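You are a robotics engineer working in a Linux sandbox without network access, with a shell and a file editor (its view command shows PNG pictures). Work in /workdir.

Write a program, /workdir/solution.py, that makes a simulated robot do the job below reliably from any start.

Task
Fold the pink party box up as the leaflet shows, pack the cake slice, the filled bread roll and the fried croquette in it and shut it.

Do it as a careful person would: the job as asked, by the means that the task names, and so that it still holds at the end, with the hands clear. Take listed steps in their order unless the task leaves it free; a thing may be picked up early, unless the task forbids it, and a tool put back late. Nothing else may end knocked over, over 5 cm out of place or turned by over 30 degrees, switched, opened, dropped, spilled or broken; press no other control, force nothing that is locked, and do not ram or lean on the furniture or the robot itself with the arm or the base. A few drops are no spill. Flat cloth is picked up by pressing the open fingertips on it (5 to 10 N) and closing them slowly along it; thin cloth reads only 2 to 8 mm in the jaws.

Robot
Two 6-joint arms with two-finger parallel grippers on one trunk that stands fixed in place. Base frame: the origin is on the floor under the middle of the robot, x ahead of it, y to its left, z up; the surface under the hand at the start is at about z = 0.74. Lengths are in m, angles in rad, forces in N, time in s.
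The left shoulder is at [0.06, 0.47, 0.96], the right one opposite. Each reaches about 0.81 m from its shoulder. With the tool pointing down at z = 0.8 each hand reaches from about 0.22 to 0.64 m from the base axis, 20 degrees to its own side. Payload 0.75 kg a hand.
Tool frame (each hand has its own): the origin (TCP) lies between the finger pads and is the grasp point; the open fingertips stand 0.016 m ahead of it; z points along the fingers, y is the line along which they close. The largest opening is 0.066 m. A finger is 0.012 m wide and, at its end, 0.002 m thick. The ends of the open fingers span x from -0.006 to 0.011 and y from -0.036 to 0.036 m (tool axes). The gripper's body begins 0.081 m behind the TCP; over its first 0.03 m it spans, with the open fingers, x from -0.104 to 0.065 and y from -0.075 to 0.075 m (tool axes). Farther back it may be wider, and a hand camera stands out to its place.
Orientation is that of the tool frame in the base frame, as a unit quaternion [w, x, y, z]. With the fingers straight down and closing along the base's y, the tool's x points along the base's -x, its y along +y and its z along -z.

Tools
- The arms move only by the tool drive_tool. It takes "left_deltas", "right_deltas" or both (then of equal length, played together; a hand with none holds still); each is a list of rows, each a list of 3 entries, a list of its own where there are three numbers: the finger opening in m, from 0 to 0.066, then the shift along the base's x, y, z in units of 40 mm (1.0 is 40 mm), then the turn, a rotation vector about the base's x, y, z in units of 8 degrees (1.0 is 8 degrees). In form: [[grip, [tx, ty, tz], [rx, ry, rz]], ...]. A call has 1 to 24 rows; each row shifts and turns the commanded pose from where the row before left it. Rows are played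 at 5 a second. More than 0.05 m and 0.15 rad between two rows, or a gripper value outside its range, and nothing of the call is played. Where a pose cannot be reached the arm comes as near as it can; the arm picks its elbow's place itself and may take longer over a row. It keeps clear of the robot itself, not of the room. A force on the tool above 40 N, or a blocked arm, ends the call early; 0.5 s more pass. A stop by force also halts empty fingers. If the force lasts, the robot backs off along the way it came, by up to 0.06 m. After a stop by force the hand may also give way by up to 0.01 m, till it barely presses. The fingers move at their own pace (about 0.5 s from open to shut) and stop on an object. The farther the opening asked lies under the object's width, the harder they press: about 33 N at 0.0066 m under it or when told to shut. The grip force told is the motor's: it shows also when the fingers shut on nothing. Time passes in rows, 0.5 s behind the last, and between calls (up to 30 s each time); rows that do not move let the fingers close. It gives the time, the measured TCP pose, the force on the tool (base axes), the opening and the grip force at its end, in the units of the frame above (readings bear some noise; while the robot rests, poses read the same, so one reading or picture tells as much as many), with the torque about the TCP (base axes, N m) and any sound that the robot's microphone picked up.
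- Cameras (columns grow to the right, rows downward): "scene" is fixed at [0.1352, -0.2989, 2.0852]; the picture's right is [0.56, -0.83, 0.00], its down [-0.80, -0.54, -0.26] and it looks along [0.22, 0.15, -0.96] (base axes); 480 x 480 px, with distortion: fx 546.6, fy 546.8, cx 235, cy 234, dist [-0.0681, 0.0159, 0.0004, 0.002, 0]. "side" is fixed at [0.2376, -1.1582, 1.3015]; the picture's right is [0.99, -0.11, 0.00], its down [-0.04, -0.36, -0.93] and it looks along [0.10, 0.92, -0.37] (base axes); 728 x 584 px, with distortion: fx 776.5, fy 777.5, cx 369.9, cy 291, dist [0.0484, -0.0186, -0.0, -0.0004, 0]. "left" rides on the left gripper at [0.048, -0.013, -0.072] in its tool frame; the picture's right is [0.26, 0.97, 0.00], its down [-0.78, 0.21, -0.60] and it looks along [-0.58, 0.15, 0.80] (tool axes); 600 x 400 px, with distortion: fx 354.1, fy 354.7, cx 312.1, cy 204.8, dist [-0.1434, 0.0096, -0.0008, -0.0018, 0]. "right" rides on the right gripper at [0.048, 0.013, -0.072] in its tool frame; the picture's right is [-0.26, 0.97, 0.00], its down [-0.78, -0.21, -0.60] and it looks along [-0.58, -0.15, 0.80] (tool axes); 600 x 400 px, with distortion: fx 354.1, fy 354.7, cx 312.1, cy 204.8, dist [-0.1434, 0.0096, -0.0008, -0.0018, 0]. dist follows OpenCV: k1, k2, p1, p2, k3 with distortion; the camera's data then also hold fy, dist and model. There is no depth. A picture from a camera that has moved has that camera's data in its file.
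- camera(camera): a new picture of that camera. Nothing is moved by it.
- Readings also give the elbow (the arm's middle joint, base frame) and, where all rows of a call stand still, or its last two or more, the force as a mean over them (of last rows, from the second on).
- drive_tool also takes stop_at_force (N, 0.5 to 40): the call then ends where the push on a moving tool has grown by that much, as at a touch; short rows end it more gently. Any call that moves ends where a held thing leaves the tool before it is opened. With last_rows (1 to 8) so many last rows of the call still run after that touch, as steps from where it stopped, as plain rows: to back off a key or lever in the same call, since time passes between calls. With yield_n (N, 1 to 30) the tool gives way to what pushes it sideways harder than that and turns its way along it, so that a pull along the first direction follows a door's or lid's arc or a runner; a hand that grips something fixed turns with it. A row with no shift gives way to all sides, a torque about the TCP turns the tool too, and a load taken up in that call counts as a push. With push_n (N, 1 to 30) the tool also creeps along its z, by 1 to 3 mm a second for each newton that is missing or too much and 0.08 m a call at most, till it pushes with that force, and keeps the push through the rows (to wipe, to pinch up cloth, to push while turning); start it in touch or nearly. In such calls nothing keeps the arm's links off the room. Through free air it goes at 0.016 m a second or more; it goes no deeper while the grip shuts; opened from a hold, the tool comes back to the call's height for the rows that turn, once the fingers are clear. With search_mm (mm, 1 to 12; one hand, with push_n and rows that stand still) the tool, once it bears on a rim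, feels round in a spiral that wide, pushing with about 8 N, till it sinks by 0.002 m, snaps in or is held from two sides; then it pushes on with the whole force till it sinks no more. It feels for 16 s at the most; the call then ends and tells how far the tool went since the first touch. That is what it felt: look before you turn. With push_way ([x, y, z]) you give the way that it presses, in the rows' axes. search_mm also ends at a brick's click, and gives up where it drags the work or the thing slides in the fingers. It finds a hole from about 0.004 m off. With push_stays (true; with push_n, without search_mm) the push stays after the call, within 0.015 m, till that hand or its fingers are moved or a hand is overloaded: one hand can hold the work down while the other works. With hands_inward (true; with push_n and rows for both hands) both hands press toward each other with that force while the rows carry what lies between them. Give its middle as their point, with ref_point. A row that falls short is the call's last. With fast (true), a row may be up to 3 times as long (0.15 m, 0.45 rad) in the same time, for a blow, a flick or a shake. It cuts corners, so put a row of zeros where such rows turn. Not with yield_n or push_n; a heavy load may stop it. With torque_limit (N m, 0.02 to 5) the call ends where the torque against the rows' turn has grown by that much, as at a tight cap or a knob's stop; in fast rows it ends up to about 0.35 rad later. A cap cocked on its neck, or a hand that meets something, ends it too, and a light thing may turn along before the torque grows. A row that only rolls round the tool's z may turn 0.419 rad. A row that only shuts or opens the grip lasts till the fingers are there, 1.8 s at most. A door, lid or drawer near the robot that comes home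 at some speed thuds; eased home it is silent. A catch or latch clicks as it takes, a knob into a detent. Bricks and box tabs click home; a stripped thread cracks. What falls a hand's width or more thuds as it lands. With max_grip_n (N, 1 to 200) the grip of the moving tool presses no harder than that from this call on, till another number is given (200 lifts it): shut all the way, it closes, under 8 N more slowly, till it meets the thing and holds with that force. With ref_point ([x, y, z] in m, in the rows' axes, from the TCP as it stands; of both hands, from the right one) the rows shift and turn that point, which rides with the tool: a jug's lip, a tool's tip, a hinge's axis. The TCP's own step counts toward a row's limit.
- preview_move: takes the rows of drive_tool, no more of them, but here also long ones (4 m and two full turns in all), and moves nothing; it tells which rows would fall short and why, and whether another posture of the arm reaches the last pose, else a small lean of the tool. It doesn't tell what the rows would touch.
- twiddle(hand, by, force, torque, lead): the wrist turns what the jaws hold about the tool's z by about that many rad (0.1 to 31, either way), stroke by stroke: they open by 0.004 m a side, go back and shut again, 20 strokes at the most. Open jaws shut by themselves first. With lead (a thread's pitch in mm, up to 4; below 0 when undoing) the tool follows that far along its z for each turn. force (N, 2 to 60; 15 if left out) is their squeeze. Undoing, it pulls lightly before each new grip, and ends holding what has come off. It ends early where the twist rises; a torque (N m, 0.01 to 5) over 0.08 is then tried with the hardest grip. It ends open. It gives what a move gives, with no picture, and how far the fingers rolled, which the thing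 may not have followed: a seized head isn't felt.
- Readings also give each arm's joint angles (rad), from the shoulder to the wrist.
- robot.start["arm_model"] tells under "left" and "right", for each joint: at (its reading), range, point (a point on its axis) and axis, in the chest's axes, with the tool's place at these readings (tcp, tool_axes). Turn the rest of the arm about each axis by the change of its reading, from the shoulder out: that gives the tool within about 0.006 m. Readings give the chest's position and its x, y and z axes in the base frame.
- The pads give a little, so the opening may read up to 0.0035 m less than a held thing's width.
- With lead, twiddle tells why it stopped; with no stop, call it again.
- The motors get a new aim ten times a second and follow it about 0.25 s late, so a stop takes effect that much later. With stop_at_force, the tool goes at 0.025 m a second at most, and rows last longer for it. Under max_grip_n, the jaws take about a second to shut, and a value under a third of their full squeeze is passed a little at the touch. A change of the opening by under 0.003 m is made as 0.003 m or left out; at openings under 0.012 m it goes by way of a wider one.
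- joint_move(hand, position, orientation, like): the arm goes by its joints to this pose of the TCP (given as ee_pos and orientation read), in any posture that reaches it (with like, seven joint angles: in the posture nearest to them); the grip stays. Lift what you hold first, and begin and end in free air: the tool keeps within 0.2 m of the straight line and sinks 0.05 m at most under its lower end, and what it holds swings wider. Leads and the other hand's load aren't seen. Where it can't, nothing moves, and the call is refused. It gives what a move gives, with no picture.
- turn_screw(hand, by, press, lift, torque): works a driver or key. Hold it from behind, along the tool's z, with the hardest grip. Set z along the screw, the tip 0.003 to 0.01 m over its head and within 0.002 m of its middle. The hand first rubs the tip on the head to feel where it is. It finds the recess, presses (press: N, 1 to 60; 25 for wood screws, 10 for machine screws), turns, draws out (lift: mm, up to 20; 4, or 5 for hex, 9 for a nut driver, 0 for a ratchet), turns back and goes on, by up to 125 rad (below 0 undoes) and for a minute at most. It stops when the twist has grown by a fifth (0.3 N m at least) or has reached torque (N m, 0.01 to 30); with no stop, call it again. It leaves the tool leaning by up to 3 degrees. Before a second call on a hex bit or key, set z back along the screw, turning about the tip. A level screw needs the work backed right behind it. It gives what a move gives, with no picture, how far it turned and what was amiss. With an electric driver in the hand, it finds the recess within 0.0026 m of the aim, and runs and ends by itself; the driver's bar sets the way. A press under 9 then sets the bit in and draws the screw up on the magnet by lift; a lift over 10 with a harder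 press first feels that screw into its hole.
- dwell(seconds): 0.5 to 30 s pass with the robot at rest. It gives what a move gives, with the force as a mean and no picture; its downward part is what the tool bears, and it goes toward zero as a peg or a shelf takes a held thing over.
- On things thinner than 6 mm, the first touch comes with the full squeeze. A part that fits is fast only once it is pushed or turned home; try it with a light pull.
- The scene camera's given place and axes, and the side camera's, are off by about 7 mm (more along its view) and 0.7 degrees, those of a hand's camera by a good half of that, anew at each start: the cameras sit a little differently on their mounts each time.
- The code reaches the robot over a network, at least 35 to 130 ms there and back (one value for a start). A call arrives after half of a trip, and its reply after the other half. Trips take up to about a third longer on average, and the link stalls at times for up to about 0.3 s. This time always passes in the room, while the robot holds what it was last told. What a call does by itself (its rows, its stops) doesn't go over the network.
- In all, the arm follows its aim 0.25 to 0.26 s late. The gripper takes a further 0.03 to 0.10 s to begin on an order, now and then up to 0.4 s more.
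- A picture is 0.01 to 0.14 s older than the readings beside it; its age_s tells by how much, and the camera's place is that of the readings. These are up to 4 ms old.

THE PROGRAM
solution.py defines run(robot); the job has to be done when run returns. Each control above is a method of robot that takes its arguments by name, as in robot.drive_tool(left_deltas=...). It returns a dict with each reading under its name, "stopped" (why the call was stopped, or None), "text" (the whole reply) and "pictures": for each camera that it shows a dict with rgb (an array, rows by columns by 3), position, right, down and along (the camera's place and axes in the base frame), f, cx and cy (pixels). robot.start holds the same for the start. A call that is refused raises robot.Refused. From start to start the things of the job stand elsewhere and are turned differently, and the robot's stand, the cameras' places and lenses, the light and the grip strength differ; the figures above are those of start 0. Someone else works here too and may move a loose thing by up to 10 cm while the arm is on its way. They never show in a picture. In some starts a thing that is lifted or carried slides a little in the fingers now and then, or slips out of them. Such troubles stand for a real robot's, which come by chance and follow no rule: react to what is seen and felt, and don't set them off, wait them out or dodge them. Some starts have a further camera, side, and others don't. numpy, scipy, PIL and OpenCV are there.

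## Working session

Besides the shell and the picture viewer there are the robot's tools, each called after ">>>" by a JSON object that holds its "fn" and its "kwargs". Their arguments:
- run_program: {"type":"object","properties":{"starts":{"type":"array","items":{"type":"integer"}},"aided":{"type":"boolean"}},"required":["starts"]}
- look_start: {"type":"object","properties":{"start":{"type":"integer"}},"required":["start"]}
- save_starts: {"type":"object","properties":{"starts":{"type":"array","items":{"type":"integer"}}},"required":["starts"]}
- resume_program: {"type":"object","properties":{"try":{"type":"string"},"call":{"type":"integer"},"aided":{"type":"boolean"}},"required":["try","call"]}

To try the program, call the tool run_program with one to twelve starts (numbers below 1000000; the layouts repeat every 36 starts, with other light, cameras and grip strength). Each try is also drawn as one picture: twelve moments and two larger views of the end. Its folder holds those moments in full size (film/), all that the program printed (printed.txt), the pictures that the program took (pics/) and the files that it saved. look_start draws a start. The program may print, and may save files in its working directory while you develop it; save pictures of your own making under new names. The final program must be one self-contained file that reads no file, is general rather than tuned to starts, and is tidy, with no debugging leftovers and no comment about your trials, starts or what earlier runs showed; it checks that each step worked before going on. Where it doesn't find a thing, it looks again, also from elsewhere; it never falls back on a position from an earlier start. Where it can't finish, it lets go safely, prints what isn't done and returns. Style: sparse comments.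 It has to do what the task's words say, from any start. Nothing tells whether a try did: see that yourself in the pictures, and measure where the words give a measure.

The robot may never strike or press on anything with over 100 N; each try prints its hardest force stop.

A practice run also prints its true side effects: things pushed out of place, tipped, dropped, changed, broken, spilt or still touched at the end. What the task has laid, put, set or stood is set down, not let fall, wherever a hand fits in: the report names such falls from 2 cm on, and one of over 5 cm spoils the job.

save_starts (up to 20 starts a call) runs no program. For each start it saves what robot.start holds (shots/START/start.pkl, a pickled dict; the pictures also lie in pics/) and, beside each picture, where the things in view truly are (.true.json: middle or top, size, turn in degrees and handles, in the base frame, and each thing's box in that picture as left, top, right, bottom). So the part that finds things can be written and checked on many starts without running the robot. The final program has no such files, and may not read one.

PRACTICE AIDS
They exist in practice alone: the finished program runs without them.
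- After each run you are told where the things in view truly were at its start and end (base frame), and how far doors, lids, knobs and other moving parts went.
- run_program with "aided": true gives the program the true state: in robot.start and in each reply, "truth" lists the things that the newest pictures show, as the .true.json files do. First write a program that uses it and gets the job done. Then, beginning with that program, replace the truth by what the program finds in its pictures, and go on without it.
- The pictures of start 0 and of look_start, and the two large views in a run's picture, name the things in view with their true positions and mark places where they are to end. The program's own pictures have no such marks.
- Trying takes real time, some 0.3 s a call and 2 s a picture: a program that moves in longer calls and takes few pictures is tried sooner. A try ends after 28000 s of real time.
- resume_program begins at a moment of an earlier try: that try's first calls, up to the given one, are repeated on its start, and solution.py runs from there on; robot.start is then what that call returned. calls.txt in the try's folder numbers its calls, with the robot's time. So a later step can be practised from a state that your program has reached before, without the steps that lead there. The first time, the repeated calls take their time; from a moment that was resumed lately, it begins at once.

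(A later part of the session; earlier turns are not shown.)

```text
truly, parts that move: pink party box left side turns from 90 (shut) to 0 (open) degrees: -0 at the start, -0 to 160.5 on the way, 90.2 at the end; pink party box left back ear turns from 90 (shut) to 0 (open) degrees: 0 at the start, -76.4 to 166.7 on the way, 89.6 at the end; pink party box left front ear turns from 90 (shut) to 0 (open) degrees: -0 at the start, -76.4 to 161.3 on the way, 89.6 at the end; pink party box back wall turns from 90 (shut) to 0 (open) degrees: -0 at the start, -1 to 90.5 on the way, 88 at the end; pink party box left lid wing turns from 90 (shut) to 0 (open) degrees: 0 at the start, 0 to 172 on the way, 90.6 at the end; pink party box front wall turns from 90 (shut) to 0 (open) degrees: -0 at the start, -0 to 90.7 on the way, 89.5 at the end; pink party box wall top turns from 90 (shut) to 0 (open) degrees: -0 at the start, -0 to 97.2 on the way, 90 at the end; pink party box lid turns from 90 (shut) to 0 (open) degrees: -0 at the start, -0.5 to 95.1 on the way, 95 at the end

start 145: the program ran to its end; ended at 1167 s after 508 calls; force stops 0; side effects: none; picture: runs/109_start145/film.png
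truly, at the start (base frame, m): pink party box middle [0.387, 0.149, 0.741], turned -9.0 degrees; cake slice middle [0.549, -0.069, 0.754], turned -142.0 degrees; pink party box inside top [0.387, 0.151, 0.743], turned -9.0 degrees; filled bread roll middle [0.313, -0.157, 0.754], turned 87.0 degrees; fried croquette middle [0.393, -0.122, 0.75], turned -25.0 degrees; pink party box inner wall middle [0.36, -0.009, 0.741], turned to -0.0 degrees (shut 90.0, open 0.0); pink party box wall top middle [0.366, 0.023, 0.741], turned to -0.0 degrees (shut 90.0, open 0.0); pink party box left side middle [0.278, 0.167, 0.741], turned to -0.0 degrees (shut 90.0, open 0.0); pink party box front wall middle [0.371, 0.055, 0.741], turned to -0.0 degrees (shut 90.0, open 0.0); pink party box left front ear middle [0.263, 0.076, 0.741], turned to -0.0 degrees (shut 90.0, open 0.0); pink party box back wall middle [0.403, 0.244, 0.741], turned to -0.0 degrees (shut 90.0, open 0.0); pink party box left back ear middle [0.293, 0.259, 0.741], turned to 0.0 degrees (shut 90.0, open 0.0); pink party box right side middle [0.496, 0.131, 0.741], turned to -0.0 degrees (shut 90.0, open 0.0); pink party box right front ear middle [0.481, 0.04, 0.741], turned to -0.0 degrees (shut 90.0, open 0.0); pink party box right back ear middle [0.511, 0.222, 0.741], turned to 0.0 degrees (shut 90.0, open 0.0); pink party box lid middle [0.418, 0.333, 0.741], turned to -0.0 degrees (shut 90.0, open 0.0)
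truly, at the end (base frame, m): pink party box middle [0.389, 0.005, 0.741], turned -1.0 degrees; cake slice middle [0.418, -0.005, 0.757], turned 179.0 degrees; pink party box inside top [0.389, 0.006, 0.743], turned -1.0 degrees; filled bread roll middle [0.349, 0.006, 0.757], turned 88.0 degrees; fried croquette middle [0.393, 0.044, 0.753], turned -2.0 degrees; pink party box wall top middle [0.388, -0.059, 0.8], turned to 90.1 degrees (shut 90.0, open 0.0); pink party box left front ear middle [0.336, -0.058, 0.77], turned to 89.6 degrees (shut 90.0, open 0.0); pink party box front wall middle [0.388, -0.062, 0.771], turned to 89.5 degrees (shut 90.0, open 0.0); pink party box inner wall middle [0.388, -0.055, 0.771], turned to 89.2 degrees (shut 90.0, open 0.0); pink party box lid flap middle [0.388, -0.05, 0.768], turned to 84.8 degrees (shut 90.0, open 0.0); pink party box left side middle [0.308, 0.006, 0.771], turned to 90.1 degrees (shut 90.0, open 0.0); pink party box left lid wing middle [0.313, 0.011, 0.775], turned to 91.0 degrees (shut 90.0, open 0.0); pink party box lid middle [0.389, 0.012, 0.796], turned to 95.0 degrees (shut 90.0, open 0.0); pink party box right front ear middle [0.44, -0.059, 0.77], turned to 89.6 degrees (shut 90.0, open 0.0); pink party box left back ear middle [0.338, 0.069, 0.77], turned to 89.9 degrees (shut 90.0, open 0.0); pink party box back wall middle [0.39, 0.072, 0.771], turned to 88.0 degrees (shut 90.0, open 0.0)
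truly, parts that move: pink party box inner wall turns from 90 (shut) to 0 (open) degrees: -0 at the start, -0 to 112 on the way, 89.2 at the end; pink party box wall top turns from 90 (shut) to 0 (open) degrees: -0 at the start, -0 to 96.6 on the way, 90.1 at the end; pink party box left side turns from 90 (shut) to 0 (open) degrees: -0 at the start, -0 to 160.6 on the way, 90.1 at the end; pink party box front wall turns from 90 (shut) to 0 (open) degrees: -0 at the start, -0 to 90.5 on the way, 89.5 at the end; pink party box left front ear turns from 90 (shut) to 0 (open) degrees: -0 at the start, -76.7 to 152.5 on the way, 89.6 at the end; pink party box back wall turns from 90 (shut) to 0 (open) degrees: -0 at the start, -0.2 to 90.5 on the way, 88 at the end; pink party box left back ear turns from 90 (shut) to 0 (open) degrees: 0 at the start, -76.6 to 169.7 on the way, 89.9 at the end; pink party box right side turns from 90 (shut) to 0 (open) degrees: -0 at the start, -0 to 160.8 on the way, 91 at the end

start 146: the program ran to its end; ended at 1095 s after 493 calls; force stops 0; side effects: none; picture: runs/109_start146/film.png
truly, at the start (base frame, m): pink party box middle [0.382, 0.255, 0.741], turned 25.0 degrees; cake slice middle [0.501, -0.018, 0.754], turned -83.0 degrees; pink party box inside top [0.381, 0.257, 0.743], turned 25.0 degrees; filled bread roll middle [0.51, -0.121, 0.754], turned 73.0 degrees; fried croquette middle [0.299, 0.043, 0.75], turned 148.0 degrees; pink party box right side middle [0.482, 0.302, 0.741], turned to -0.0 degrees (shut 90.0, open 0.0); pink party box back wall middle [0.342, 0.342, 0.741], turned to -0.0 degrees (shut 90.0, open 0.0); pink party box front wall middle [0.422, 0.168, 0.741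], turned to -0.0 degrees (shut 90.0, open 0.0); pink party box right back ear middle [0.443, 0.386, 0.741], turned to 0.0 degrees (shut 90.0, open 0.0); pink party box right front ear middle [0.521, 0.218, 0.741], turned to -0.0 degrees (shut 90.0, open 0.0); pink party box wall top middle [0.436, 0.139, 0.741], turned to -0.0 degrees (shut 90.0, open 0.0); pink party box left side middle [0.282, 0.209, 0.741], turned to -0.0 degrees (shut 90.0, open 0.0); pink party box left back ear middle [0.243, 0.293, 0.741], turned to 0.0 degrees (shut 90.0, open 0.0); pink party box left front ear middle [0.321, 0.125, 0.741], turned to -0.0 degrees (shut 90.0, open 0.0); pink party box inner wall middle [0.449, 0.11, 0.741], turned to -0.0 degrees (shut 90.0, open 0.0); pink party box lid middle [0.304, 0.424, 0.741], turned to -0.0 degrees (shut 90.0, open 0.0)
truly, at the end (base frame, m): pink party box middle [0.381, 0.008, 0.741], turned -1.0 degrees; cake slice middle [0.408, -0.005, 0.757], turned 179.0 degrees; pink party box inside top [0.381, 0.01, 0.743], turned -1.0 degrees; filled bread roll middle [0.336, 0.006, 0.757], turned 75.0 degrees; fried croquette middle [0.384, 0.041, 0.753], turned -180.0 degrees; pink party box wall top middle [0.38, -0.056, 0.799], turned to 92.6 degrees (shut 90.0, open 0.0); pink party box left front ear middle [0.328, -0.055, 0.77], turned to 89.6 degrees (shut 90.0, open 0.0); pink party box front wall middle [0.38, -0.059, 0.771], turned to 89.5 degrees (shut 90.0, open 0.0); pink party box inner wall middle [0.38, -0.052, 0.771], turned to 86.7 degrees (shut 90.0, open 0.0); pink party box lid flap middle [0.38, -0.047, 0.768], turned to 84.8 degrees (shut 90.0, open 0.0); pink party box left side middle [0.3, 0.009, 0.771],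 turned to 90.3 degrees (shut 90.0, open 0.0); pink party box left lid wing middle [0.305, 0.014, 0.775], turned to 91.6 degrees (shut 90.0, open 0.0); pink party box right front ear middle [0.432, -0.056, 0.77], turned to 89.6 degrees (shut 90.0, open 0.0); pink party box lid middle [0.381, 0.015, 0.796], turned to 95.0 degrees (shut 90.0, open 0.0); pink party box left back ear middle [0.33, 0.072, 0.77], turned to 89.8 degrees (shut 90.0, open 0.0); pink party box back wall middle [0.382, 0.076, 0.771], turned to 88.0 degrees (shut 90.0, open 0.0)
truly, parts that move: pink party box right side turns from 90 (shut) to 0 (open) degrees: -0 at the start, -0 to 160.3 on the way, 90.2 at the end; pink party box back wall turns from 90 (shut) to 0 (open) degrees: -0 at the start, -0.6 to 90.5 on the way, 88 at the end; pink party box front wall turns from 90 (shut) to 0 (open) degrees: -0 at the start, -0 to 90.5 on the way, 89.5 at the end; pink party box right back ear turns from 90 (shut) to 0 (open) degrees: 0 at the start, -75.7 to 167.7 on the way, 89.5 at the end; pink party box right front ear turns from 90 (shut) to 0 (open) degrees: -0 at the start, -75.7 to 155.9 on the way, 89.6 at the end; pink party box wall top turns from 90 (shut) to 0 (open) degrees: -0 at the start, -0 to 96.3 on the way, 92.6 at the end; pink party box left side turns from 90 (shut) to 0 (open) degrees: -0 at the start, -0 to 161 on the way, 90.3 at the end; pink party box left back ear turns from 90 (shut) to 0 (open) degrees: 0 at the start, -77.8 to 167.7 on the way, 89.8 at the end

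start 147: the program ran to its end; ended at 1290 s after 585 calls; force stops 0; side effects: none; picture: runs/109_start147/film.png
truly, at the start (base frame, m): pink party box middle [0.36, 0.214, 0.741], turned 160.0 degrees; cake slice middle [0.309, -0.135, 0.754], turned -137.0 degrees; pink party box inside top [0.359, 0.212, 0.743], turned 160.0 degrees; filled bread roll middle [0.353, -0.237, 0.754], turned -61.0 degrees; fried croquette middle [0.44, -0.207, 0.75], turned 161.0 degrees; pink party box lid flap middle [0.265, -0.042, 0.741], turned to -0.0 degrees (shut 90.0, open 0.0); pink party box back wall middle [0.326, 0.124, 0.741], turned to -0.0 degrees (shut 90.0, open 0.0); pink party box left lid wing middle [0.386, 0.002, 0.741], turned to 0.0 degrees (shut 90.0, open 0.0); pink party box lid middle [0.295, 0.039, 0.741], turned to -0.0 degrees (shut 90.0, open 0.0); pink party box left back ear middle [0.431, 0.089, 0.741], turned to 0.0 degrees (shut 90.0, open 0.0); pink party box right back ear middle [0.224, 0.165, 0.741], turned to 0.0 degrees (shut 90.0, open 0.0); pink party box left side middle [0.463, 0.175, 0.741], turned to -0.0 degrees (shut 90.0, open 0.0); pink party box right lid wing middle [0.202, 0.07, 0.741], turned to 0.0 degrees (shut 90.0, open 0.0); pink party box right side middle [0.256, 0.252, 0.741], turned to -0.0 degrees (shut 90.0, open 0.0); pink party box front wall middle [0.393, 0.304, 0.741], turned to -0.0 degrees (shut 90.0, open 0.0); pink party box left front ear middle [0.495, 0.262, 0.741], turned to -0.0 degrees (shut 90.0, open 0.0)
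truly, at the end (base frame, m): pink party box middle [0.384, 0.009, 0.741], turned 0.0 degrees; cake slice middle [0.413, -0.001, 0.757], turned -179.0 degrees; pink party box inside top [0.384, 0.011, 0.743], turned 0.0 degrees; filled bread roll middle [0.34, 0.008, 0.757], turned -74.0 degrees; fried croquette middle [0.388, 0.047, 0.753], turned -177.0 degrees; pink party box wall top middle [0.384, -0.054, 0.799], turned to 93.9 degrees (shut 90.0, open 0.0); pink party box left front ear middle [0.332, -0.054, 0.771], turned to 89.6 degrees (shut 90.0, open 0.0); pink party box front wall middle [0.384, -0.058, 0.771], turned to 89.5 degrees (shut 90.0, open 0.0); pink party box inner wall middle [0.384, -0.05, 0.77], turned to 85.4 degrees (shut 90.0, open 0.0); pink party box lid flap middle [0.384, -0.046, 0.768], turned to 84.8 degrees (shut 90.0, open 0.0); pink party box left side middle [0.303, 0.009, 0.771], turned to 90.0 degrees (shut 90.0, open 0.0); pink party box left lid wing middle [0.308, 0.014, 0.775], turned to 91.6 degrees (shut 90.0, open 0.0); pink party box right front ear middle [0.436, -0.054, 0.77], turned to 89.6 degrees (shut 90.0, open 0.0); pink party box lid middle [0.384, 0.016, 0.796], turned to 95.0 degrees (shut 90.0, open 0.0); pink party box left back ear middle [0.332, 0.073, 0.771], turned to 89.6 degrees (shut 90.0, open 0.0); pink party box back wall middle [0.384, 0.077, 0.771], turned to 88.0 degrees (shut 90.0, open 0.0)
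truly, parts that move: pink party box lid flap turns from 90 (shut) to 0 (open) degrees: -0 at the start, -0 to 115.1 on the way, 84.8 at the end; pink party box back wall turns from 90 (shut) to 0 (open) degrees: -0 at the start, -0.9 to 90.5 on the way, 88 at the end; pink party box left lid wing turns from 90 (shut) to 0 (open) degrees: 0 at the start, 0 to 172 on the way, 91.6 at the end; pink party box lid turns from 90 (shut) to 0 (open) degrees: -0 at the start, -0.5 to 95 on the way, 95 at the end; pink party box left back ear turns from 90 (shut) to 0 (open) degrees: 0 at the start, -75.8 to 167.5 on the way, 89.6 at the end; pink party box right back ear turns from 90 (shut) to 0 (open) degrees: 0 at the start, -78.3 to 168.1 on the way, 89.5 at the end; pink party box left side turns from 90 (shut) to 0 (open) degrees: -0 at the start, -0 to 160.3 on the way, 90 at the end; pink party box right lid wing turns from 90 (shut) to 0 (open) degrees: 0 at the start, 0 to 172 on the way, 100.5 at the end

start 148: the program ran to its end; ended at 1155 s after 507 calls; force stops 0; side effects: none; picture: runs/109_start148/film.png
truly, at the start (base frame, m): pink party box middle [0.396, 0.163, 0.741], turned -23.0 degrees; cake slice middle [0.328, -0.167, 0.754], turned 88.0 degrees; pink party box inside top [0.397, 0.165, 0.743], turned -23.0 degrees; filled bread roll middle [0.528, -0.035, 0.754], turned 142.0 degrees; fried croquette middle [0.497, -0.146, 0.75], turned -138.0 degrees; pink party box inner wall middle [0.333, 0.016, 0.741], turned to -0.0 degrees (shut 90.0, open 0.0); pink party box wall top middle [0.346, 0.046, 0.741], turned to -0.0 degrees (shut 90.0, open 0.0); pink party box left side middle [0.295, 0.207, 0.741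], turned to -0.0 degrees (shut 90.0, open 0.0); pink party box back wall middle [0.434, 0.251, 0.741], turned to -0.0 degrees (shut 90.0, open 0.0); pink party box left back ear middle [0.332, 0.292, 0.741], turned to 0.0 degrees (shut 90.0, open 0.0); pink party box front wall middle [0.358, 0.075, 0.741], turned to -0.0 degrees (shut 90.0, open 0.0); pink party box right front ear middle [0.461, 0.034, 0.741], turned to -0.0 degrees (shut 90.0, open 0.0); pink party box left front ear middle [0.258, 0.122, 0.741], turned to -0.0 degrees (shut 90.0, open 0.0); pink party box right side middle [0.498, 0.119, 0.741], turned to -0.0 degrees (shut 90.0, open 0.0); pink party box lid middle [0.47, 0.334, 0.741], turned to -0.0 degrees (shut 90.0, open 0.0); pink party box right back ear middle [0.535, 0.205, 0.741], turned to 0.0 degrees (shut 90.0, open 0.0)
truly, at the end (base frame, m): pink party box middle [0.387, 0.007, 0.741], turned 0.0 degrees; cake slice middle [0.417, -0.001, 0.757], turned 1.0 degrees; pink party box inside top [0.387, 0.009, 0.743], turned 0.0 degrees; filled bread roll middle [0.347, 0.004, 0.757], turned -103.0 degrees; fried croquette middle [0.394, 0.042, 0.753], turned -179.0 degrees; pink party box wall top middle [0.387, -0.057, 0.8], turned to 89.6 degrees (shut 90.0, open 0.0); pink party box left front ear middle [0.335, -0.056, 0.77], turned to 89.6 degrees (shut 90.0, open 0.0); pink party box front wall middle [0.387, -0.06, 0.771], turned to 89.5 degrees (shut 90.0, open 0.0); pink party box inner wall middle [0.387, -0.053, 0.771], turned to 89.7 degrees (shut 90.0, open 0.0); pink party box lid flap middle [0.387, -0.048, 0.768], turned to 84.8 degrees (shut 90.0, open 0.0); pink party box left side middle [0.306, 0.007, 0.771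], turned to 90.0 degrees (shut 90.0, open 0.0); pink party box left lid wing middle [0.311, 0.012, 0.775], turned to 91.8 degrees (shut 90.0, open 0.0); pink party box right front ear middle [0.439, -0.057, 0.77], turned to 89.6 degrees (shut 90.0, open 0.0); pink party box lid middle [0.387, 0.014, 0.796], turned to 95.0 degrees (shut 90.0, open 0.0); pink party box left back ear middle [0.335, 0.07, 0.77], turned to 89.9 degrees (shut 90.0, open 0.0); pink party box back wall middle [0.387, 0.074, 0.771], turned to 88.0 degrees (shut 90.0, open 0.0)
truly, parts that move: pink party box inner wall turns from 90 (shut) to 0 (open) degrees: -0 at the start, -0 to 112.4 on the way, 89.7 at the end; pink party box wall top turns from 90 (shut) to 0 (open) degrees: -0 at the start, -0 to 97 on the way, 89.6 at the end; pink party box left side turns from 90 (shut) to 0 (open) degrees: -0 at the start, -0 to 160.4 on the way, 90 at the end; pink party box back wall turns from 90 (shut) to 0 (open) degrees: -0 at the start, -0.6 to 90.5 on the way, 88 at the end; pink party box left back ear turns from 90 (shut) to 0 (open) degrees: 0 at the start, -75.9 to 168.3 on the way, 89.9 at the end; pink party box front wall turns from 90 (shut) to 0 (open) degrees: -0 at the start, -0 to 90.5 on the way, 89.5 at the end; pink party box right front ear turns from 90 (shut) to 0 (open) degrees: -0 at the start, -77.1 to 155.2 on the way, 89.6 at the end; pink party box left front ear turns from 90 (shut) to 0 (open) degrees: -0 at the start, -76 to 156.2 on the way, 89.6 at the end

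start 149: the program ran to its end; ended at 1229 s after 536 calls; force stops 0; side effects: none; picture: runs/109_start149/film.png
truly, at the start (base frame, m): pink party box middle [0.333, 0.25, 0.741], turned 1.0 degrees; cake slice middle [0.332, -0.127, 0.754], turned -56.0 degrees; pink party box inside top [0.333, 0.252, 0.743], turned 1.0 degrees; filled bread roll middle [0.354, -0.029, 0.754], turned -167.0 degrees; fried croquette middle [0.482, 0.016, 0.75], turned 83.0 degrees; pink party box back wall middle [0.331, 0.346, 0.741], turned to -0.0 degrees (shut 90.0, open 0.0); pink party box right back ear middle [0.442, 0.345, 0.741], turned to 0.0 degrees (shut 90.0, open 0.0); pink party box lid middle [0.329, 0.436, 0.741], turned to -0.0 degrees (shut 90.0, open 0.0); pink party box inner wall middle [0.338, 0.09, 0.741], turned to -0.0 degrees (shut 90.0, open 0.0); pink party box right lid wing middle [0.427, 0.442, 0.741], turned to 0.0 degrees (shut 90.0, open 0.0); pink party box right side middle [0.444, 0.253, 0.741], turned to -0.0 degrees (shut 90.0, open 0.0); pink party box wall top middle [0.337, 0.122, 0.741], turned to -0.0 degrees (shut 90.0, open 0.0); pink party box left back ear middle [0.221, 0.34, 0.741], turned to 0.0 degrees (shut 90.0, open 0.0); pink party box left lid wing middle [0.23, 0.436, 0.741], turned to 0.0 degrees (shut 90.0, open 0.0); pink party box lid flap middle [0.326, 0.522, 0.741], turned to -0.0 degrees (shut 90.0, open 0.0); pink party box front wall middle [0.336, 0.154, 0.741], turned to -0.0 degrees (shut 90.0, open 0.0)
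truly, at the end (base frame, m): pink party box middle [0.382, 0.003, 0.741], turned -1.0 degrees; cake slice middle [0.412, -0.008, 0.757], turned -1.0 degrees; pink party box inside top [0.382, 0.005, 0.743], turned -1.0 degrees; filled bread roll middle [0.338, 0.002, 0.757], turned -166.0 degrees; fried croquette middle [0.383, 0.037, 0.753], turned -2.0 degrees; pink party box wall top middle [0.382, -0.061, 0.799], turned to 93.3 degrees (shut 90.0, open 0.0); pink party box left front ear middle [0.33, -0.06, 0.77], turned to 89.6 degrees (shut 90.0, open 0.0); pink party box front wall middle [0.382, -0.064, 0.771], turned to 89.5 degrees (shut 90.0, open 0.0); pink party box inner wall middle [0.382, -0.057, 0.77], turned to 86.0 degrees (shut 90.0, open 0.0); pink party box lid flap middle [0.382, -0.052, 0.768], turned to 84.8 degrees (shut 90.0, open 0.0); pink party box left side middle [0.301, 0.004, 0.771], turned to 90.7 degrees (shut 90.0, open 0.0); pink party box left lid wing middle [0.306, 0.009, 0.775], turned to 90.8 degrees (shut 90.0, open 0.0); pink party box right front ear middle [0.433, -0.061, 0.77], turned to 89.6 degrees (shut 90.0, open 0.0); pink party box lid middle [0.382, 0.01, 0.796], turned to 95.0 degrees (shut 90.0, open 0.0); pink party box left back ear middle [0.331, 0.067, 0.77], turned to 89.8 degrees (shut 90.0, open 0.0); pink party box back wall middle [0.383, 0.07, 0.771], turned to 88.0 degrees (shut 90.0, open 0.0)
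truly, parts that move: pink party box back wall turns from 90 (shut) to 0 (open) degrees: -0 at the start, -0.5 to 90.5 on the way, 88 at the end; pink party box right back ear turns from 90 (shut) to 0 (open) degrees: 0 at the start, -77.2 to 164.6 on the way, 89.5 at the end; pink party box lid turns from 90 (shut) to 0 (open) degrees: -0 at the start, -0.4 to 95.1 on the way, 95 at the end; pink party box inner wall turns from 90 (shut) to 0 (open) degrees: -0 at the start, -0 to 113.4 on the way, 86 at the end; pink party box right lid wing turns from 90 (shut) to 0 (open) degrees: 0 at the start, 0 to 172 on the way, 100.1 at the end; pink party box right side turns from 90 (shut) to 0 (open) degrees: -0 at the start, -0 to 160.8 on the way, 90.6 at the end; pink party box wall top turns from 90 (shut) to 0 (open) degrees: -0 at the start, -0 to 96.5 on the way, 93.3 at the end; pink party box left back ear turns from 90 (shut) to 0 (open) degrees: 0 at the start, -76.6 to 169.3 on the way, 89.8 at the end

start 150: the program ran to its end; ended at 216 s after 102 calls; force stops 0; side effects: none; picture: runs/109_start150/film.png
truly, at the start (base frame, m): pink party box middle [0.425, 0.331, 0.741], turned -1.0 degrees; cake slice middle [0.605, -0.09, 0.754], turned -89.0 degrees; pink party box inside top [0.425, 0.332, 0.743], turned -1.0 degrees; filled bread roll middle [0.52, 0.044, 0.754], turned 4.0 degrees; fried croquette middle [0.521, -0.044, 0.75], turned 136.0 degrees; pink party box left front ear middle [0.313, 0.24, 0.741], turned to -0.0 degrees (shut 90.0, open 0.0); pink party box wall top middle [0.422, 0.202, 0.741], turned to -0.0 degrees (shut 90.0, open 0.0); pink party box front wall middle [0.423, 0.235, 0.741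], turned to -0.0 degrees (shut 90.0, open 0.0); pink party box inner wall middle [0.422, 0.17, 0.741], turned to -0.0 degrees (shut 90.0, open 0.0); pink party box left side middle [0.314, 0.333, 0.741], turned to -0.0 degrees (shut 90.0, open 0.0); pink party box right front ear middle [0.534, 0.236, 0.741], turned to -0.0 degrees (shut 90.0, open 0.0); pink party box right side middle [0.536, 0.328, 0.741], turned to -0.0 degrees (shut 90.0, open 0.0); pink party box left back ear middle [0.316, 0.425, 0.741], turned to 0.0 degrees (shut 90.0, open 0.0); pink party box back wall middle [0.427, 0.426, 0.741], turned to -0.0 degrees (shut 90.0, open 0.0); pink party box right back ear middle [0.537, 0.421, 0.741], turned to 0.0 degrees (shut 90.0, open 0.0); pink party box left lid wing middle [0.33, 0.522, 0.741], turned to 0.0 degrees (shut 90.0, open 0.0)
truly, at the end (base frame, m): pink party box middle [0.425, 0.331, 0.741], turned -1.0 degrees; cake slice middle [0.645, -0.026, 0.754], turned -93.0 degrees; pink party box inside top [0.425, 0.332, 0.743], turned -1.0 degrees; filled bread roll middle [0.52, 0.044, 0.754], turned 4.0 degrees; fried croquette middle [0.502, -0.283, 0.75], turned 179.0 degrees; pink party box left lid wing middle [0.33, 0.522, 0.741], turned to 0.0 degrees (shut 90.0, open 0.0); pink party box left back ear middle [0.316, 0.425, 0.741], turned to 0.0 degrees (shut 90.0, open 0.0); pink party box lid middle [0.429, 0.517, 0.741], turned to -0.0 degrees (shut 90.0, open 0.0); pink party box lid flap middle [0.43, 0.603, 0.741], turned to -0.0 degrees (shut 90.0, open 0.0); pink party box back wall middle [0.427, 0.426, 0.741], turned to -0.0 degrees (shut 90.0, open 0.0); pink party box left side middle [0.314, 0.333, 0.741], turned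 to -0.0 degrees (shut 90.0, open 0.0); pink party box right lid wing middle [0.527, 0.518, 0.741], turned to 0.0 degrees (shut 90.0, open 0.0); pink party box right back ear middle [0.537, 0.421, 0.741], turned to 0.0 degrees (shut 90.0, open 0.0); pink party box left front ear middle [0.313, 0.24, 0.741], turned to -0.0 degrees (shut 90.0, open 0.0); pink party box right side middle [0.536, 0.328, 0.741], turned to -0.0 degrees (shut 90.0, open 0.0); pink party box front wall middle [0.423, 0.235, 0.741], turned to -0.0 degrees (shut 90.0, open 0.0)
truly, parts that move: pink party box left front ear turns from 90 (shut) to 0 (open) degrees: -0 at the start, -0 to -0 on the way, -0 at the end; pink party box wall top turns from 90 (shut) to 0 (open) degrees: -0 at the start, -0 to -0 on the way, -0 at the end; pink party box front wall turns from 90 (shut) to 0 (open) degrees: -0 at the start, -0 to -0 on the way, -0 at the end; pink party box inner wall turns from 90 (shut) to 0 (open) degrees: -0 at the start, -0 to -0 on the way, -0 at the end; pink party box left side turns from 90 (shut) to 0 (open) degrees: -0 at the start, -0 to -0 on the way, -0 at the end; pink party box right front ear turns from 90 (shut) to 0 (open) degrees: -0 at the start, -0 to -0 on the way, -0 at the end; pink party box right side turns from 90 (shut) to 0 (open) degrees: -0 at the start, -0 to -0 on the way, -0 at the end; pink party box left back ear turns from 90 (shut) to 0 (open) degrees: 0 at the start, 0 to 0 on the way, 0 at the end
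trying again: the cake slice is not where it should be
trying again: no way is found to move the cake slice
trying again: no way is found to move the cake slice
trying again: no way is found to move the cake slice
trying again: no way is found to move the cake slice
trying again: no way is found to move the cake slice
not done: clear the table, fold up a side, fold up a side, fold in an ear, fold in an ear, fold in an ear, fold in an ear, raise the front, lock the front wall, fold a wing of the lid, fold a wing of the lid, fold the flap of the lid, raise the back wall, pack the croquette, pack the bread roll, pack the cake slice, shut the lid

start 151: the program ran to its end; ended at 275 s after 123 calls; force stops 0; side effects: none; picture: runs/109_start151/film.png
truly, at the start (base frame, m): pink party box middle [0.395, 0.074, 0.741], turned -41.0 degrees; cake slice middle [0.608, -0.083, 0.754], turned 167.0 degrees; pink party box inside top [0.396, 0.076, 0.743], turned -41.0 degrees; filled bread roll middle [0.376, -0.224, 0.754], turned 155.0 degrees; fried croquette middle [0.498, -0.189, 0.75], turned -14.0 degrees; pink party box left side middle [0.312, 0.147, 0.741], turned to -0.0 degrees (shut 90.0, open 0.0); pink party box front wall middle [0.333, 0.002, 0.741], turned to -0.0 degrees (shut 90.0, open 0.0); pink party box left front ear middle [0.251, 0.077, 0.741], turned to -0.0 degrees (shut 90.0, open 0.0); pink party box wall top middle [0.311, -0.022, 0.741], turned to -0.0 degrees (shut 90.0, open 0.0); pink party box left back ear middle [0.372, 0.217, 0.741], turned to 0.0 degrees (shut 90.0, open 0.0); pink party box back wall middle [0.458, 0.147, 0.741], turned to -0.0 degrees (shut 90.0, open 0.0); pink party box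 inner wall middle [0.291, -0.047, 0.741], turned to -0.0 degrees (shut 90.0, open 0.0); pink party box right front ear middle [0.418, -0.068, 0.741], turned to -0.0 degrees (shut 90.0, open 0.0); pink party box right side middle [0.479, 0.002, 0.741], turned to -0.0 degrees (shut 90.0, open 0.0); pink party box right back ear middle [0.539, 0.072, 0.741], turned to 0.0 degrees (shut 90.0, open 0.0); pink party box lid middle [0.517, 0.215, 0.741], turned to -0.0 degrees (shut 90.0, open 0.0)
truly, at the end (base frame, m): pink party box middle [0.395, 0.074, 0.741], turned -41.0 degrees; cake slice middle [0.603, 0.008, 0.754], turned 168.0 degrees; pink party box inside top [0.396, 0.076, 0.743], turned -41.0 degrees; filled bread roll middle [0.375, -0.28, 0.754], turned 155.0 degrees; fried croquette middle [0.494, -0.28, 0.75], turned 1.0 degrees; pink party box left lid wing middle [0.445, 0.282, 0.741], turned to 0.0 degrees (shut 90.0, open 0.0); pink party box left back ear middle [0.372, 0.217, 0.741], turned to 0.0 degrees (shut 90.0, open 0.0); pink party box lid flap middle [0.573, 0.28, 0.741], turned to -0.0 degrees (shut 90.0, open 0.0)
truly, parts that move: pink party box left side turns from 90 (shut) to 0 (open) degrees: -0 at the start, -0 to -0 on the way, -0 at the end; pink party box front wall turns from 90 (shut) to 0 (open) degrees: -0 at the start, -0 to -0 on the way, -0 at the end; pink party box left front ear turns from 90 (shut) to 0 (open) degrees: -0 at the start, -0 to -0 on the way, -0 at the end; pink party box wall top turns from 90 (shut) to 0 (open) degrees: -0 at the start, -0 to -0 on the way, -0 at the end; pink party box left back ear turns from 90 (shut) to 0 (open) degrees: 0 at the start, 0 to 0 on the way, 0 at the end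; pink party box back wall turns from 90 (shut) to 0 (open) degrees: -0 at the start, -0 to -0 on the way, -0 at the end; pink party box inner wall turns from 90 (shut) to 0 (open) degrees: -0 at the start, -0 to -0 on the way, -0 at the end; pink party box right front ear turns from 90 (shut) to 0 (open) degrees: -0 at the start, -0 to -0 on the way, -0 at the end
trying again: no way is found to move the cake slice
trying again: no way is found to move the cake slice
trying again: no way is found to move the cake slice
trying again: no way is found to move the cake slice
trying again: no way is found to move the cake slice
trying again: no way is found to move the cake slice
not done: clear the table, fold up a side, fold up a side, fold in an ear, fold in an ear, fold in an ear, fold in an ear, raise the front, lock the front wall, fold a wing of the lid, fold a wing of the lid, fold the flap of the lid, raise the back wall, pack the croquette, pack the bread roll, pack the cake slice, shut the lid

start 152: the program ran to its end; ended at 1211 s after 549 calls; force stops 0; side effects: none; picture: runs/109_start152/film.png
truly, at the start (base frame, m): pink party box middle [0.377, 0.191, 0.741], turned -33.0 degrees; cake slice middle [0.581, -0.144, 0.754], turned 110.0 degrees; pink party box inside top [0.378, 0.193, 0.743], turned -33.0 degrees; filled bread roll middle [0.367, -0.286, 0.754], turned -119.0 degrees; fried croquette middle [0.469, -0.195, 0.75], turned -98.0 degrees; pink party box front wall middle [0.325, 0.111, 0.741], turned to -0.0 degrees (shut 90.0, open 0.0); pink party box back wall middle [0.429, 0.272, 0.741], turned to -0.0 degrees (shut 90.0, open 0.0); pink party box right side middle [0.47, 0.131, 0.741], turned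 to -0.0 degrees (shut 90.0, open 0.0); pink party box left side middle [0.284, 0.251, 0.741], turned to -0.0 degrees (shut 90.0, open 0.0); pink party box wall top middle [0.307, 0.084, 0.741], turned to -0.0 degrees (shut 90.0, open 0.0); pink party box right front ear middle [0.419, 0.053, 0.741], turned to -0.0 degrees (shut 90.0, open 0.0); pink party box left front ear middle [0.234, 0.174, 0.741], turned to -0.0 degrees (shut 90.0, open 0.0); pink party box right back ear middle [0.52, 0.209, 0.741], turned to 0.0 degrees (shut 90.0, open 0.0); pink party box inner wall middle [0.29, 0.057, 0.741], turned to -0.0 degrees (shut 90.0, open 0.0); pink party box left back ear middle [0.335, 0.329, 0.741], turned to 0.0 degrees (shut 90.0, open 0.0); pink party box lid middle [0.478, 0.348, 0.741], turned to -0.0 degrees (shut 90.0, open 0.0)
truly, at the end (base frame, m): pink party box middle [0.384, 0.005, 0.741], turned -1.0 degrees; cake slice middle [0.414, -0.006, 0.757], turned 0.0 degrees; pink party box inside top [0.384, 0.007, 0.743], turned -1.0 degrees; filled bread roll middle [0.339, 0.005, 0.757], turned -120.0 degrees; fried croquette middle [0.385, 0.043, 0.753], turned 180.0 degrees; pink party box wall top middle [0.383, -0.059, 0.8], turned to 89.8 degrees (shut 90.0, open 0.0); pink party box left front ear middle [0.331, -0.058, 0.77], turned to 89.6 degrees (shut 90.0, open 0.0); pink party box front wall middle [0.383, -0.062, 0.771], turned to 89.5 degrees (shut 90.0, open 0.0); pink party box inner wall middle [0.383, -0.055, 0.771], turned to 89.5 degrees (shut 90.0, open 0.0); pink party box lid flap middle [0.383, -0.05, 0.768], turned to 84.8 degrees (shut 90.0, open 0.0); pink party box left side middle [0.303, 0.006, 0.771], turned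 to 90.0 degrees (shut 90.0, open 0.0); pink party box left lid wing middle [0.308, 0.011, 0.775], turned to 92.0 degrees (shut 90.0, open 0.0); pink party box lid middle [0.384, 0.012, 0.796], turned to 95.0 degrees (shut 90.0, open 0.0); pink party box right front ear middle [0.435, -0.059, 0.77], turned to 89.6 degrees (shut 90.0, open 0.0); pink party box left back ear middle [0.333, 0.069, 0.77], turned to 89.5 degrees (shut 90.0, open 0.0); pink party box back wall middle [0.385, 0.073, 0.771], turned to 88.0 degrees (shut 90.0, open 0.0)
truly, parts that move: pink party box front wall turns from 90 (shut) to 0 (open) degrees: -0 at the start, -0 to 90.6 on the way, 89.5 at the end; pink party box back wall turns from 90 (shut) to 0 (open) degrees: -0 at the start, -0.2 to 90.5 on the way, 88 at the end; pink party box right side turns from 90 (shut) to 0 (open) degrees: -0 at the start, -0 to 160.7 on the way, 90.5 at the end; pink party box left side turns from 90 (shut) to 0 (open) degrees: -0 at the start, -0 to 159.5 on the way, 90 at the end; pink party box wall top turns from 90 (shut) to 0 (open) degrees: -0 at the start, -0 to 96.3 on the way, 89.8 at the end; pink party box right front ear turns from 90 (shut) to 0 (open) degrees: -0 at the start, -77.1 to 154.1 on the way, 89.6 at the end; pink party box left front ear turns from 90 (shut) to 0 (open) degrees: -0 at the start, -73.2 to 157.3 on the way, 89.6 at the end; pink party box right back ear turns from 90 (shut) to 0 (open) degrees: 0 at the start, -77 to 171.7 on the way, 89.5 at the end

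start 153: the program ran to its end; ended at 1110 s after 497 calls; force stops 0; side effects: none; picture: runs/109_start153/film.png
truly, at the start (base frame, m): pink party box middle [0.465, 0.232, 0.741], turned 18.0 degrees; cake slice middle [0.613, -0.191, 0.754], turned 37.0 degrees; pink party box inside top [0.464, 0.234, 0.743], turned 18.0 degrees; filled bread roll middle [0.304, -0.179, 0.754], turned -117.0 degrees; fried croquette middle [0.613, -0.079, 0.75], turned 140.0 degrees; pink party box back wall middle [0.436, 0.323, 0.741], turned to -0.0 degrees (shut 90.0, open 0.0); pink party box left back ear middle [0.331, 0.286, 0.741], turned to 0.0 degrees (shut 90.0, open 0.0); pink party box left side middle [0.36, 0.198, 0.741], turned to -0.0 degrees (shut 90.0, open 0.0); pink party box lid middle [0.408, 0.409, 0.741], turned to -0.0 degrees (shut 90.0, open 0.0); pink party box left lid wing middle [0.313, 0.382, 0.741], turned to 0.0 degrees (shut 90.0, open 0.0); pink party box front wall middle [0.494, 0.141, 0.741], turned to -0.0 degrees (shut 90.0, open 0.0); pink party box right back ear middle [0.542, 0.354, 0.741], turned to 0.0 degrees (shut 90.0, open 0.0); pink party box right side middle [0.57, 0.266, 0.741], turned to -0.0 degrees (shut 90.0, open 0.0); pink party box left front ear middle [0.388, 0.11, 0.741], turned to -0.0 degrees (shut 90.0, open 0.0); pink party box wall top middle [0.504, 0.11, 0.741], turned to -0.0 degrees (shut 90.0, open 0.0); pink party box right lid wing middle [0.501, 0.442, 0.741], turned to 0.0 degrees (shut 90.0, open 0.0)
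truly, at the end (base frame, m): pink party box middle [0.388, 0.007, 0.741], turned -1.0 degrees; cake slice middle [0.416, -0.005, 0.757], turned -2.0 degrees; pink party box inside top [0.388, 0.009, 0.743], turned -1.0 degrees; filled bread roll middle [0.348, 0.008, 0.757], turned -117.0 degrees; fried croquette middle [0.395, 0.044, 0.753], turned -180.0 degrees; pink party box wall top middle [0.387, -0.056, 0.8], turned to 90.4 degrees (shut 90.0, open 0.0); pink party box left front ear middle [0.335, -0.055, 0.77], turned to 89.6 degrees (shut 90.0, open 0.0); pink party box front wall middle [0.387, -0.06, 0.771], turned to 89.5 degrees (shut 90.0, open 0.0); pink party box inner wall middle [0.387, -0.053, 0.771], turned to 88.9 degrees (shut 90.0, open 0.0); pink party box lid flap middle [0.387, -0.048, 0.768], turned to 84.8 degrees (shut 90.0, open 0.0); pink party box left side middle [0.307, 0.009, 0.771], turned to 90.1 degrees (shut 90.0, open 0.0); pink party box left lid wing middle [0.312, 0.014, 0.775], turned to 90.7 degrees (shut 90.0, open 0.0); pink party box right front ear middle [0.438, -0.057, 0.77], turned to 89.6 degrees (shut 90.0, open 0.0); pink party box lid middle [0.388, 0.014, 0.796], turned to 95.0 degrees (shut 90.0, open 0.0); pink party box left back ear middle [0.337, 0.072, 0.77], turned to 89.5 degrees (shut 90.0, open 0.0); pink party box back wall middle [0.39, 0.075, 0.771], turned to 88.0 degrees (shut 90.0, open 0.0)
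truly, parts that move: pink party box back wall turns from 90 (shut) to 0 (open) degrees: -0 at the start, -0.5 to 90.6 on the way, 88 at the end; pink party box left back ear turns from 90 (shut) to 0 (open) degrees: 0 at the start, -77.4 to 169.5 on the way, 89.5 at the end; pink party box left side turns from 90 (shut) to 0 (open) degrees: -0 at the start, -0 to 160.8 on the way, 90.1 at the end; pink party box lid turns from 90 (shut) to 0 (open) degrees: -0 at the start, -0.4 to 95.1 on the way, 95 at the end; pink party box left lid wing turns from 90 (shut) to 0 (open) degrees: 0 at the start, 0 to 172 on the way, 90.7 at the end; pink party box front wall turns from 90 (shut) to 0 (open) degrees: -0 at the start, -0 to 90.5 on the way, 89.5 at the end; pink party box right back ear turns from 90 (shut) to 0 (open) degrees: 0 at the start, -77.4 to 169.9 on the way, 89.5 at the end; pink party box right side turns from 90 (shut) to 0 (open) degrees: -0 at the start, -0 to 160.8 on the way, 91 at the end
```

View /workdir/runs/109_start150/film.png

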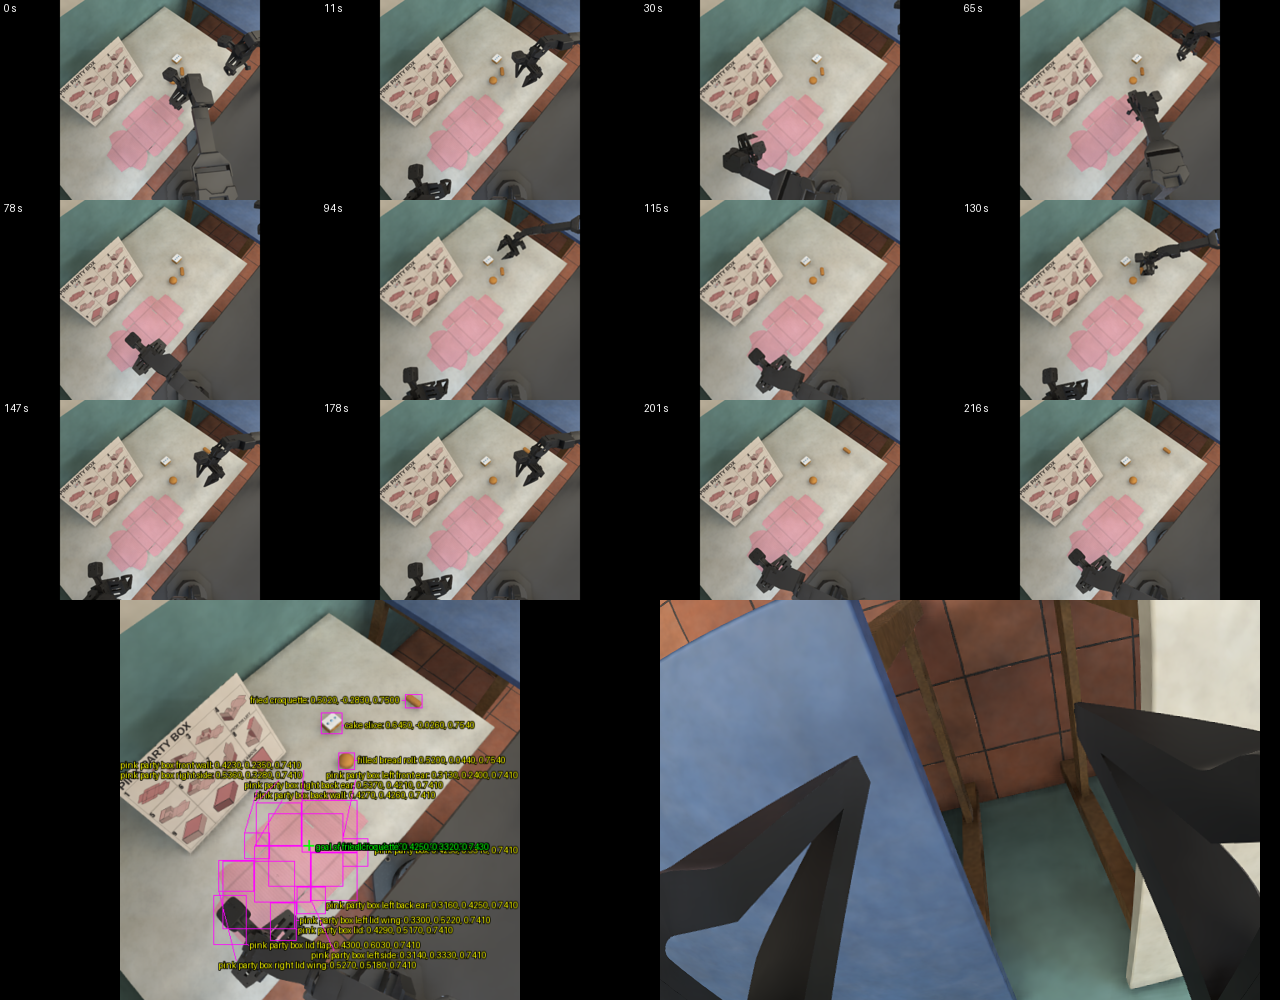

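```bash
cd /workdir && cat ld.py; sed -n '/^class Food/,/^class Table/p' dev/see.py | head -150; ls runs/109_start150 runs/109_start150/pics | head -70
```

```text
import sys,pickle
STATE=None;LAST=99;FILM=[]
for n in ('core','model','see','plan','base','job','dbg'): exec(open(f'dev/{n}.py').read())
def load(run,k):
    d=pickle.load(open(f'runs/{run}/state.pkl','rb'))[k][0]; j=Job.__new__(Job); thaw(j,d); j.note=lambda *a:None; return j
class Food:
    # length, width, height and corner radius
    SIZES = {'cake slice': (54, 42, 28, 1), 'bread roll': (51, 51, 28, 25), 'croquette': (58, 24, 21, 9)}

    def __init__(self, kind, centre, axis):
        self.kind, self.centre, self.axis = kind, np.r_[centre[:2], TABLE], axis
        self.length, self.width, self.height, corner = self.SIZES[kind]
        half = np.array([self.length, self.width]) / 2
        flat = np.stack(np.meshgrid(*np.linspace(-half, half, 9).T), -1).reshape(-1, 2)
        core = np.clip(flat, corner - half, half - corner)
        flat = core + (flat - core) / np.maximum(np.linalg.norm(flat - core, axis=1, keepdims=True) / corner, 1)
        self.points = self.centre + flat @ [axis, np.cross(Z, axis)] + Z * (self.height - min(corner, 6))

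    def inside(self, box):
        return (np.abs((self.centre - box.c) @ box.R) < (80, 62, 1)).all()

    def carried(self, box, other):
        return Food(self.kind, box.carried(other, self.centre), other.R @ box.R.T @ self.axis)

    def gap(self, points):
        return np.linalg.norm(self.points[:, None, :2] - points[:, :2], axis=2).min(initial=999)


def patch_shape(points, smear=np.zeros(3)):
    """A patch's middle, long axis, length and width, less the smear of its height in a slanted view."""
    values, vectors = np.linalg.eigh((np.cov(points.T) - np.outer(smear, smear) / 16)[:2, :2])
    return points.mean(0), np.r_[vectors[:, 1], 0], *(4 * np.sqrt(np.maximum(values[::-1], 1)))


def find_cake(picture, table, *window):
    """By the row of three blue dots on its icing."""
    grid, pixels, seen = picture.plan(30, *window)
    step, turns = window[-1], np.array([rot(Z, a) for a in range(0, 180, 6)])
    blue = np.where(sample(picture.light, pixels) > 0.5, -sample(picture.yellow, pixels), -1).astype(np.float32)
    seen &= (grid[..., 0] > table.near) & (grid[..., 1] > table.right)
    spots = np.argwhere(seen & (blue > 0.04) & (cv2.morphologyEx(blue, cv2.MORPH_TOPHAT, square(16 / step)) > 0.02))[:30000]
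    if not len(spots):
        return []
    pattern = np.array([(x, y, 0) for y in (0, -12, 12) for x in (-15, 0, 15)]) @ turns.transpose(0, 2, 1)
    values = sample(blue, (spots[:, None] + pattern[..., :2].reshape(-1, 2) / step)[..., ::-1]).reshape(-1, len(turns), 9)
    score = (values[..., :3].min(2) - np.maximum(values[..., 3:].max(2), 0)) * (values.min(2) > -0.3)
    spot, way = np.unravel_index(score.argmax(), score.shape)
    if score.max() < 0.025:
        return []
    near = (np.abs((grid - grid[tuple(spots[spot])]) @ turns[way])[..., :2] < (24, 11)).all(2)
    dots = near & (blue > values[spot, way, :3].min() - score.max() / 2)
    return [Food('cake slice', *patch_shape(grid[dots])[:2])]


def find_foods(picture, table, centre=(480, -30), half=(300, 600), step=2):
    """The foods in view; the roll and the croquette show as a round and a long orange patch."""
    cake = find_cake(picture, table, centre, half, step)
    grid, pixels, seen = picture.plan(14, centre, half, step)
    seen &= (grid[..., 0] > table.near) & (grid[..., 1] > table.right)
    mask = seen & (sample(picture.yellow, pixels) > 0.45) & (sample(picture.light, pixels) > 0.25)
    foods = list(cake)
    for patch in blobs(cv2.morphologyEx(mask.astype(np.uint8), cv2.MORPH_OPEN, square(10 / step)) > 0):
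        ray = grid[patch].mean(0) - picture.p
        middle, axis, length, width = patch_shape(grid[patch], 24 * ray / ray[2])
        if 42 < length < 75 and width > 17 and all(f.gap(middle[None]) > 10 for f in cake):
            foods.append(Food('bread roll', middle, X) if width > 38 else Food('croquette', middle, axis))
    return foods
runs/109_start150:
calls.txt
film
film.png
pics
printed.txt
solution.py

runs/109_start150/pics:
000_left.json
000_left.png
000_right.json
000_right.png
000_scene.json
000_scene.png
000_side.json
000_side.png
002_scene.json
002_scene.png
006_scene.json
006_scene.png
007_left.json
007_left.png
008_right.json
008_right.png
012_left.json
012_left.png
016_left.json
016_left.png
022_left.json
022_left.png
025_left.json
025_left.png
030_left.json
030_left.png
036_left.json
036_left.png
039_scene.json
039_scene.png
040_right.json
040_right.png
042_scene.json
042_scene.png
046_right.json
046_right.png
049_right.json
049_right.png
055_scene.json
055_scene.png
056_left.json
056_left.png
057_right.json
057_right.png
061_scene.json
061_scene.png
065_right.json
065_right.png
067_right.json
067_right.png
078_right.json
078_right.png
083_scene.json
083_scene.png
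084_left.json
084_left.png
085_right.json
085_right.png
088_scene.json
088_scene.png
091_scene.json
```

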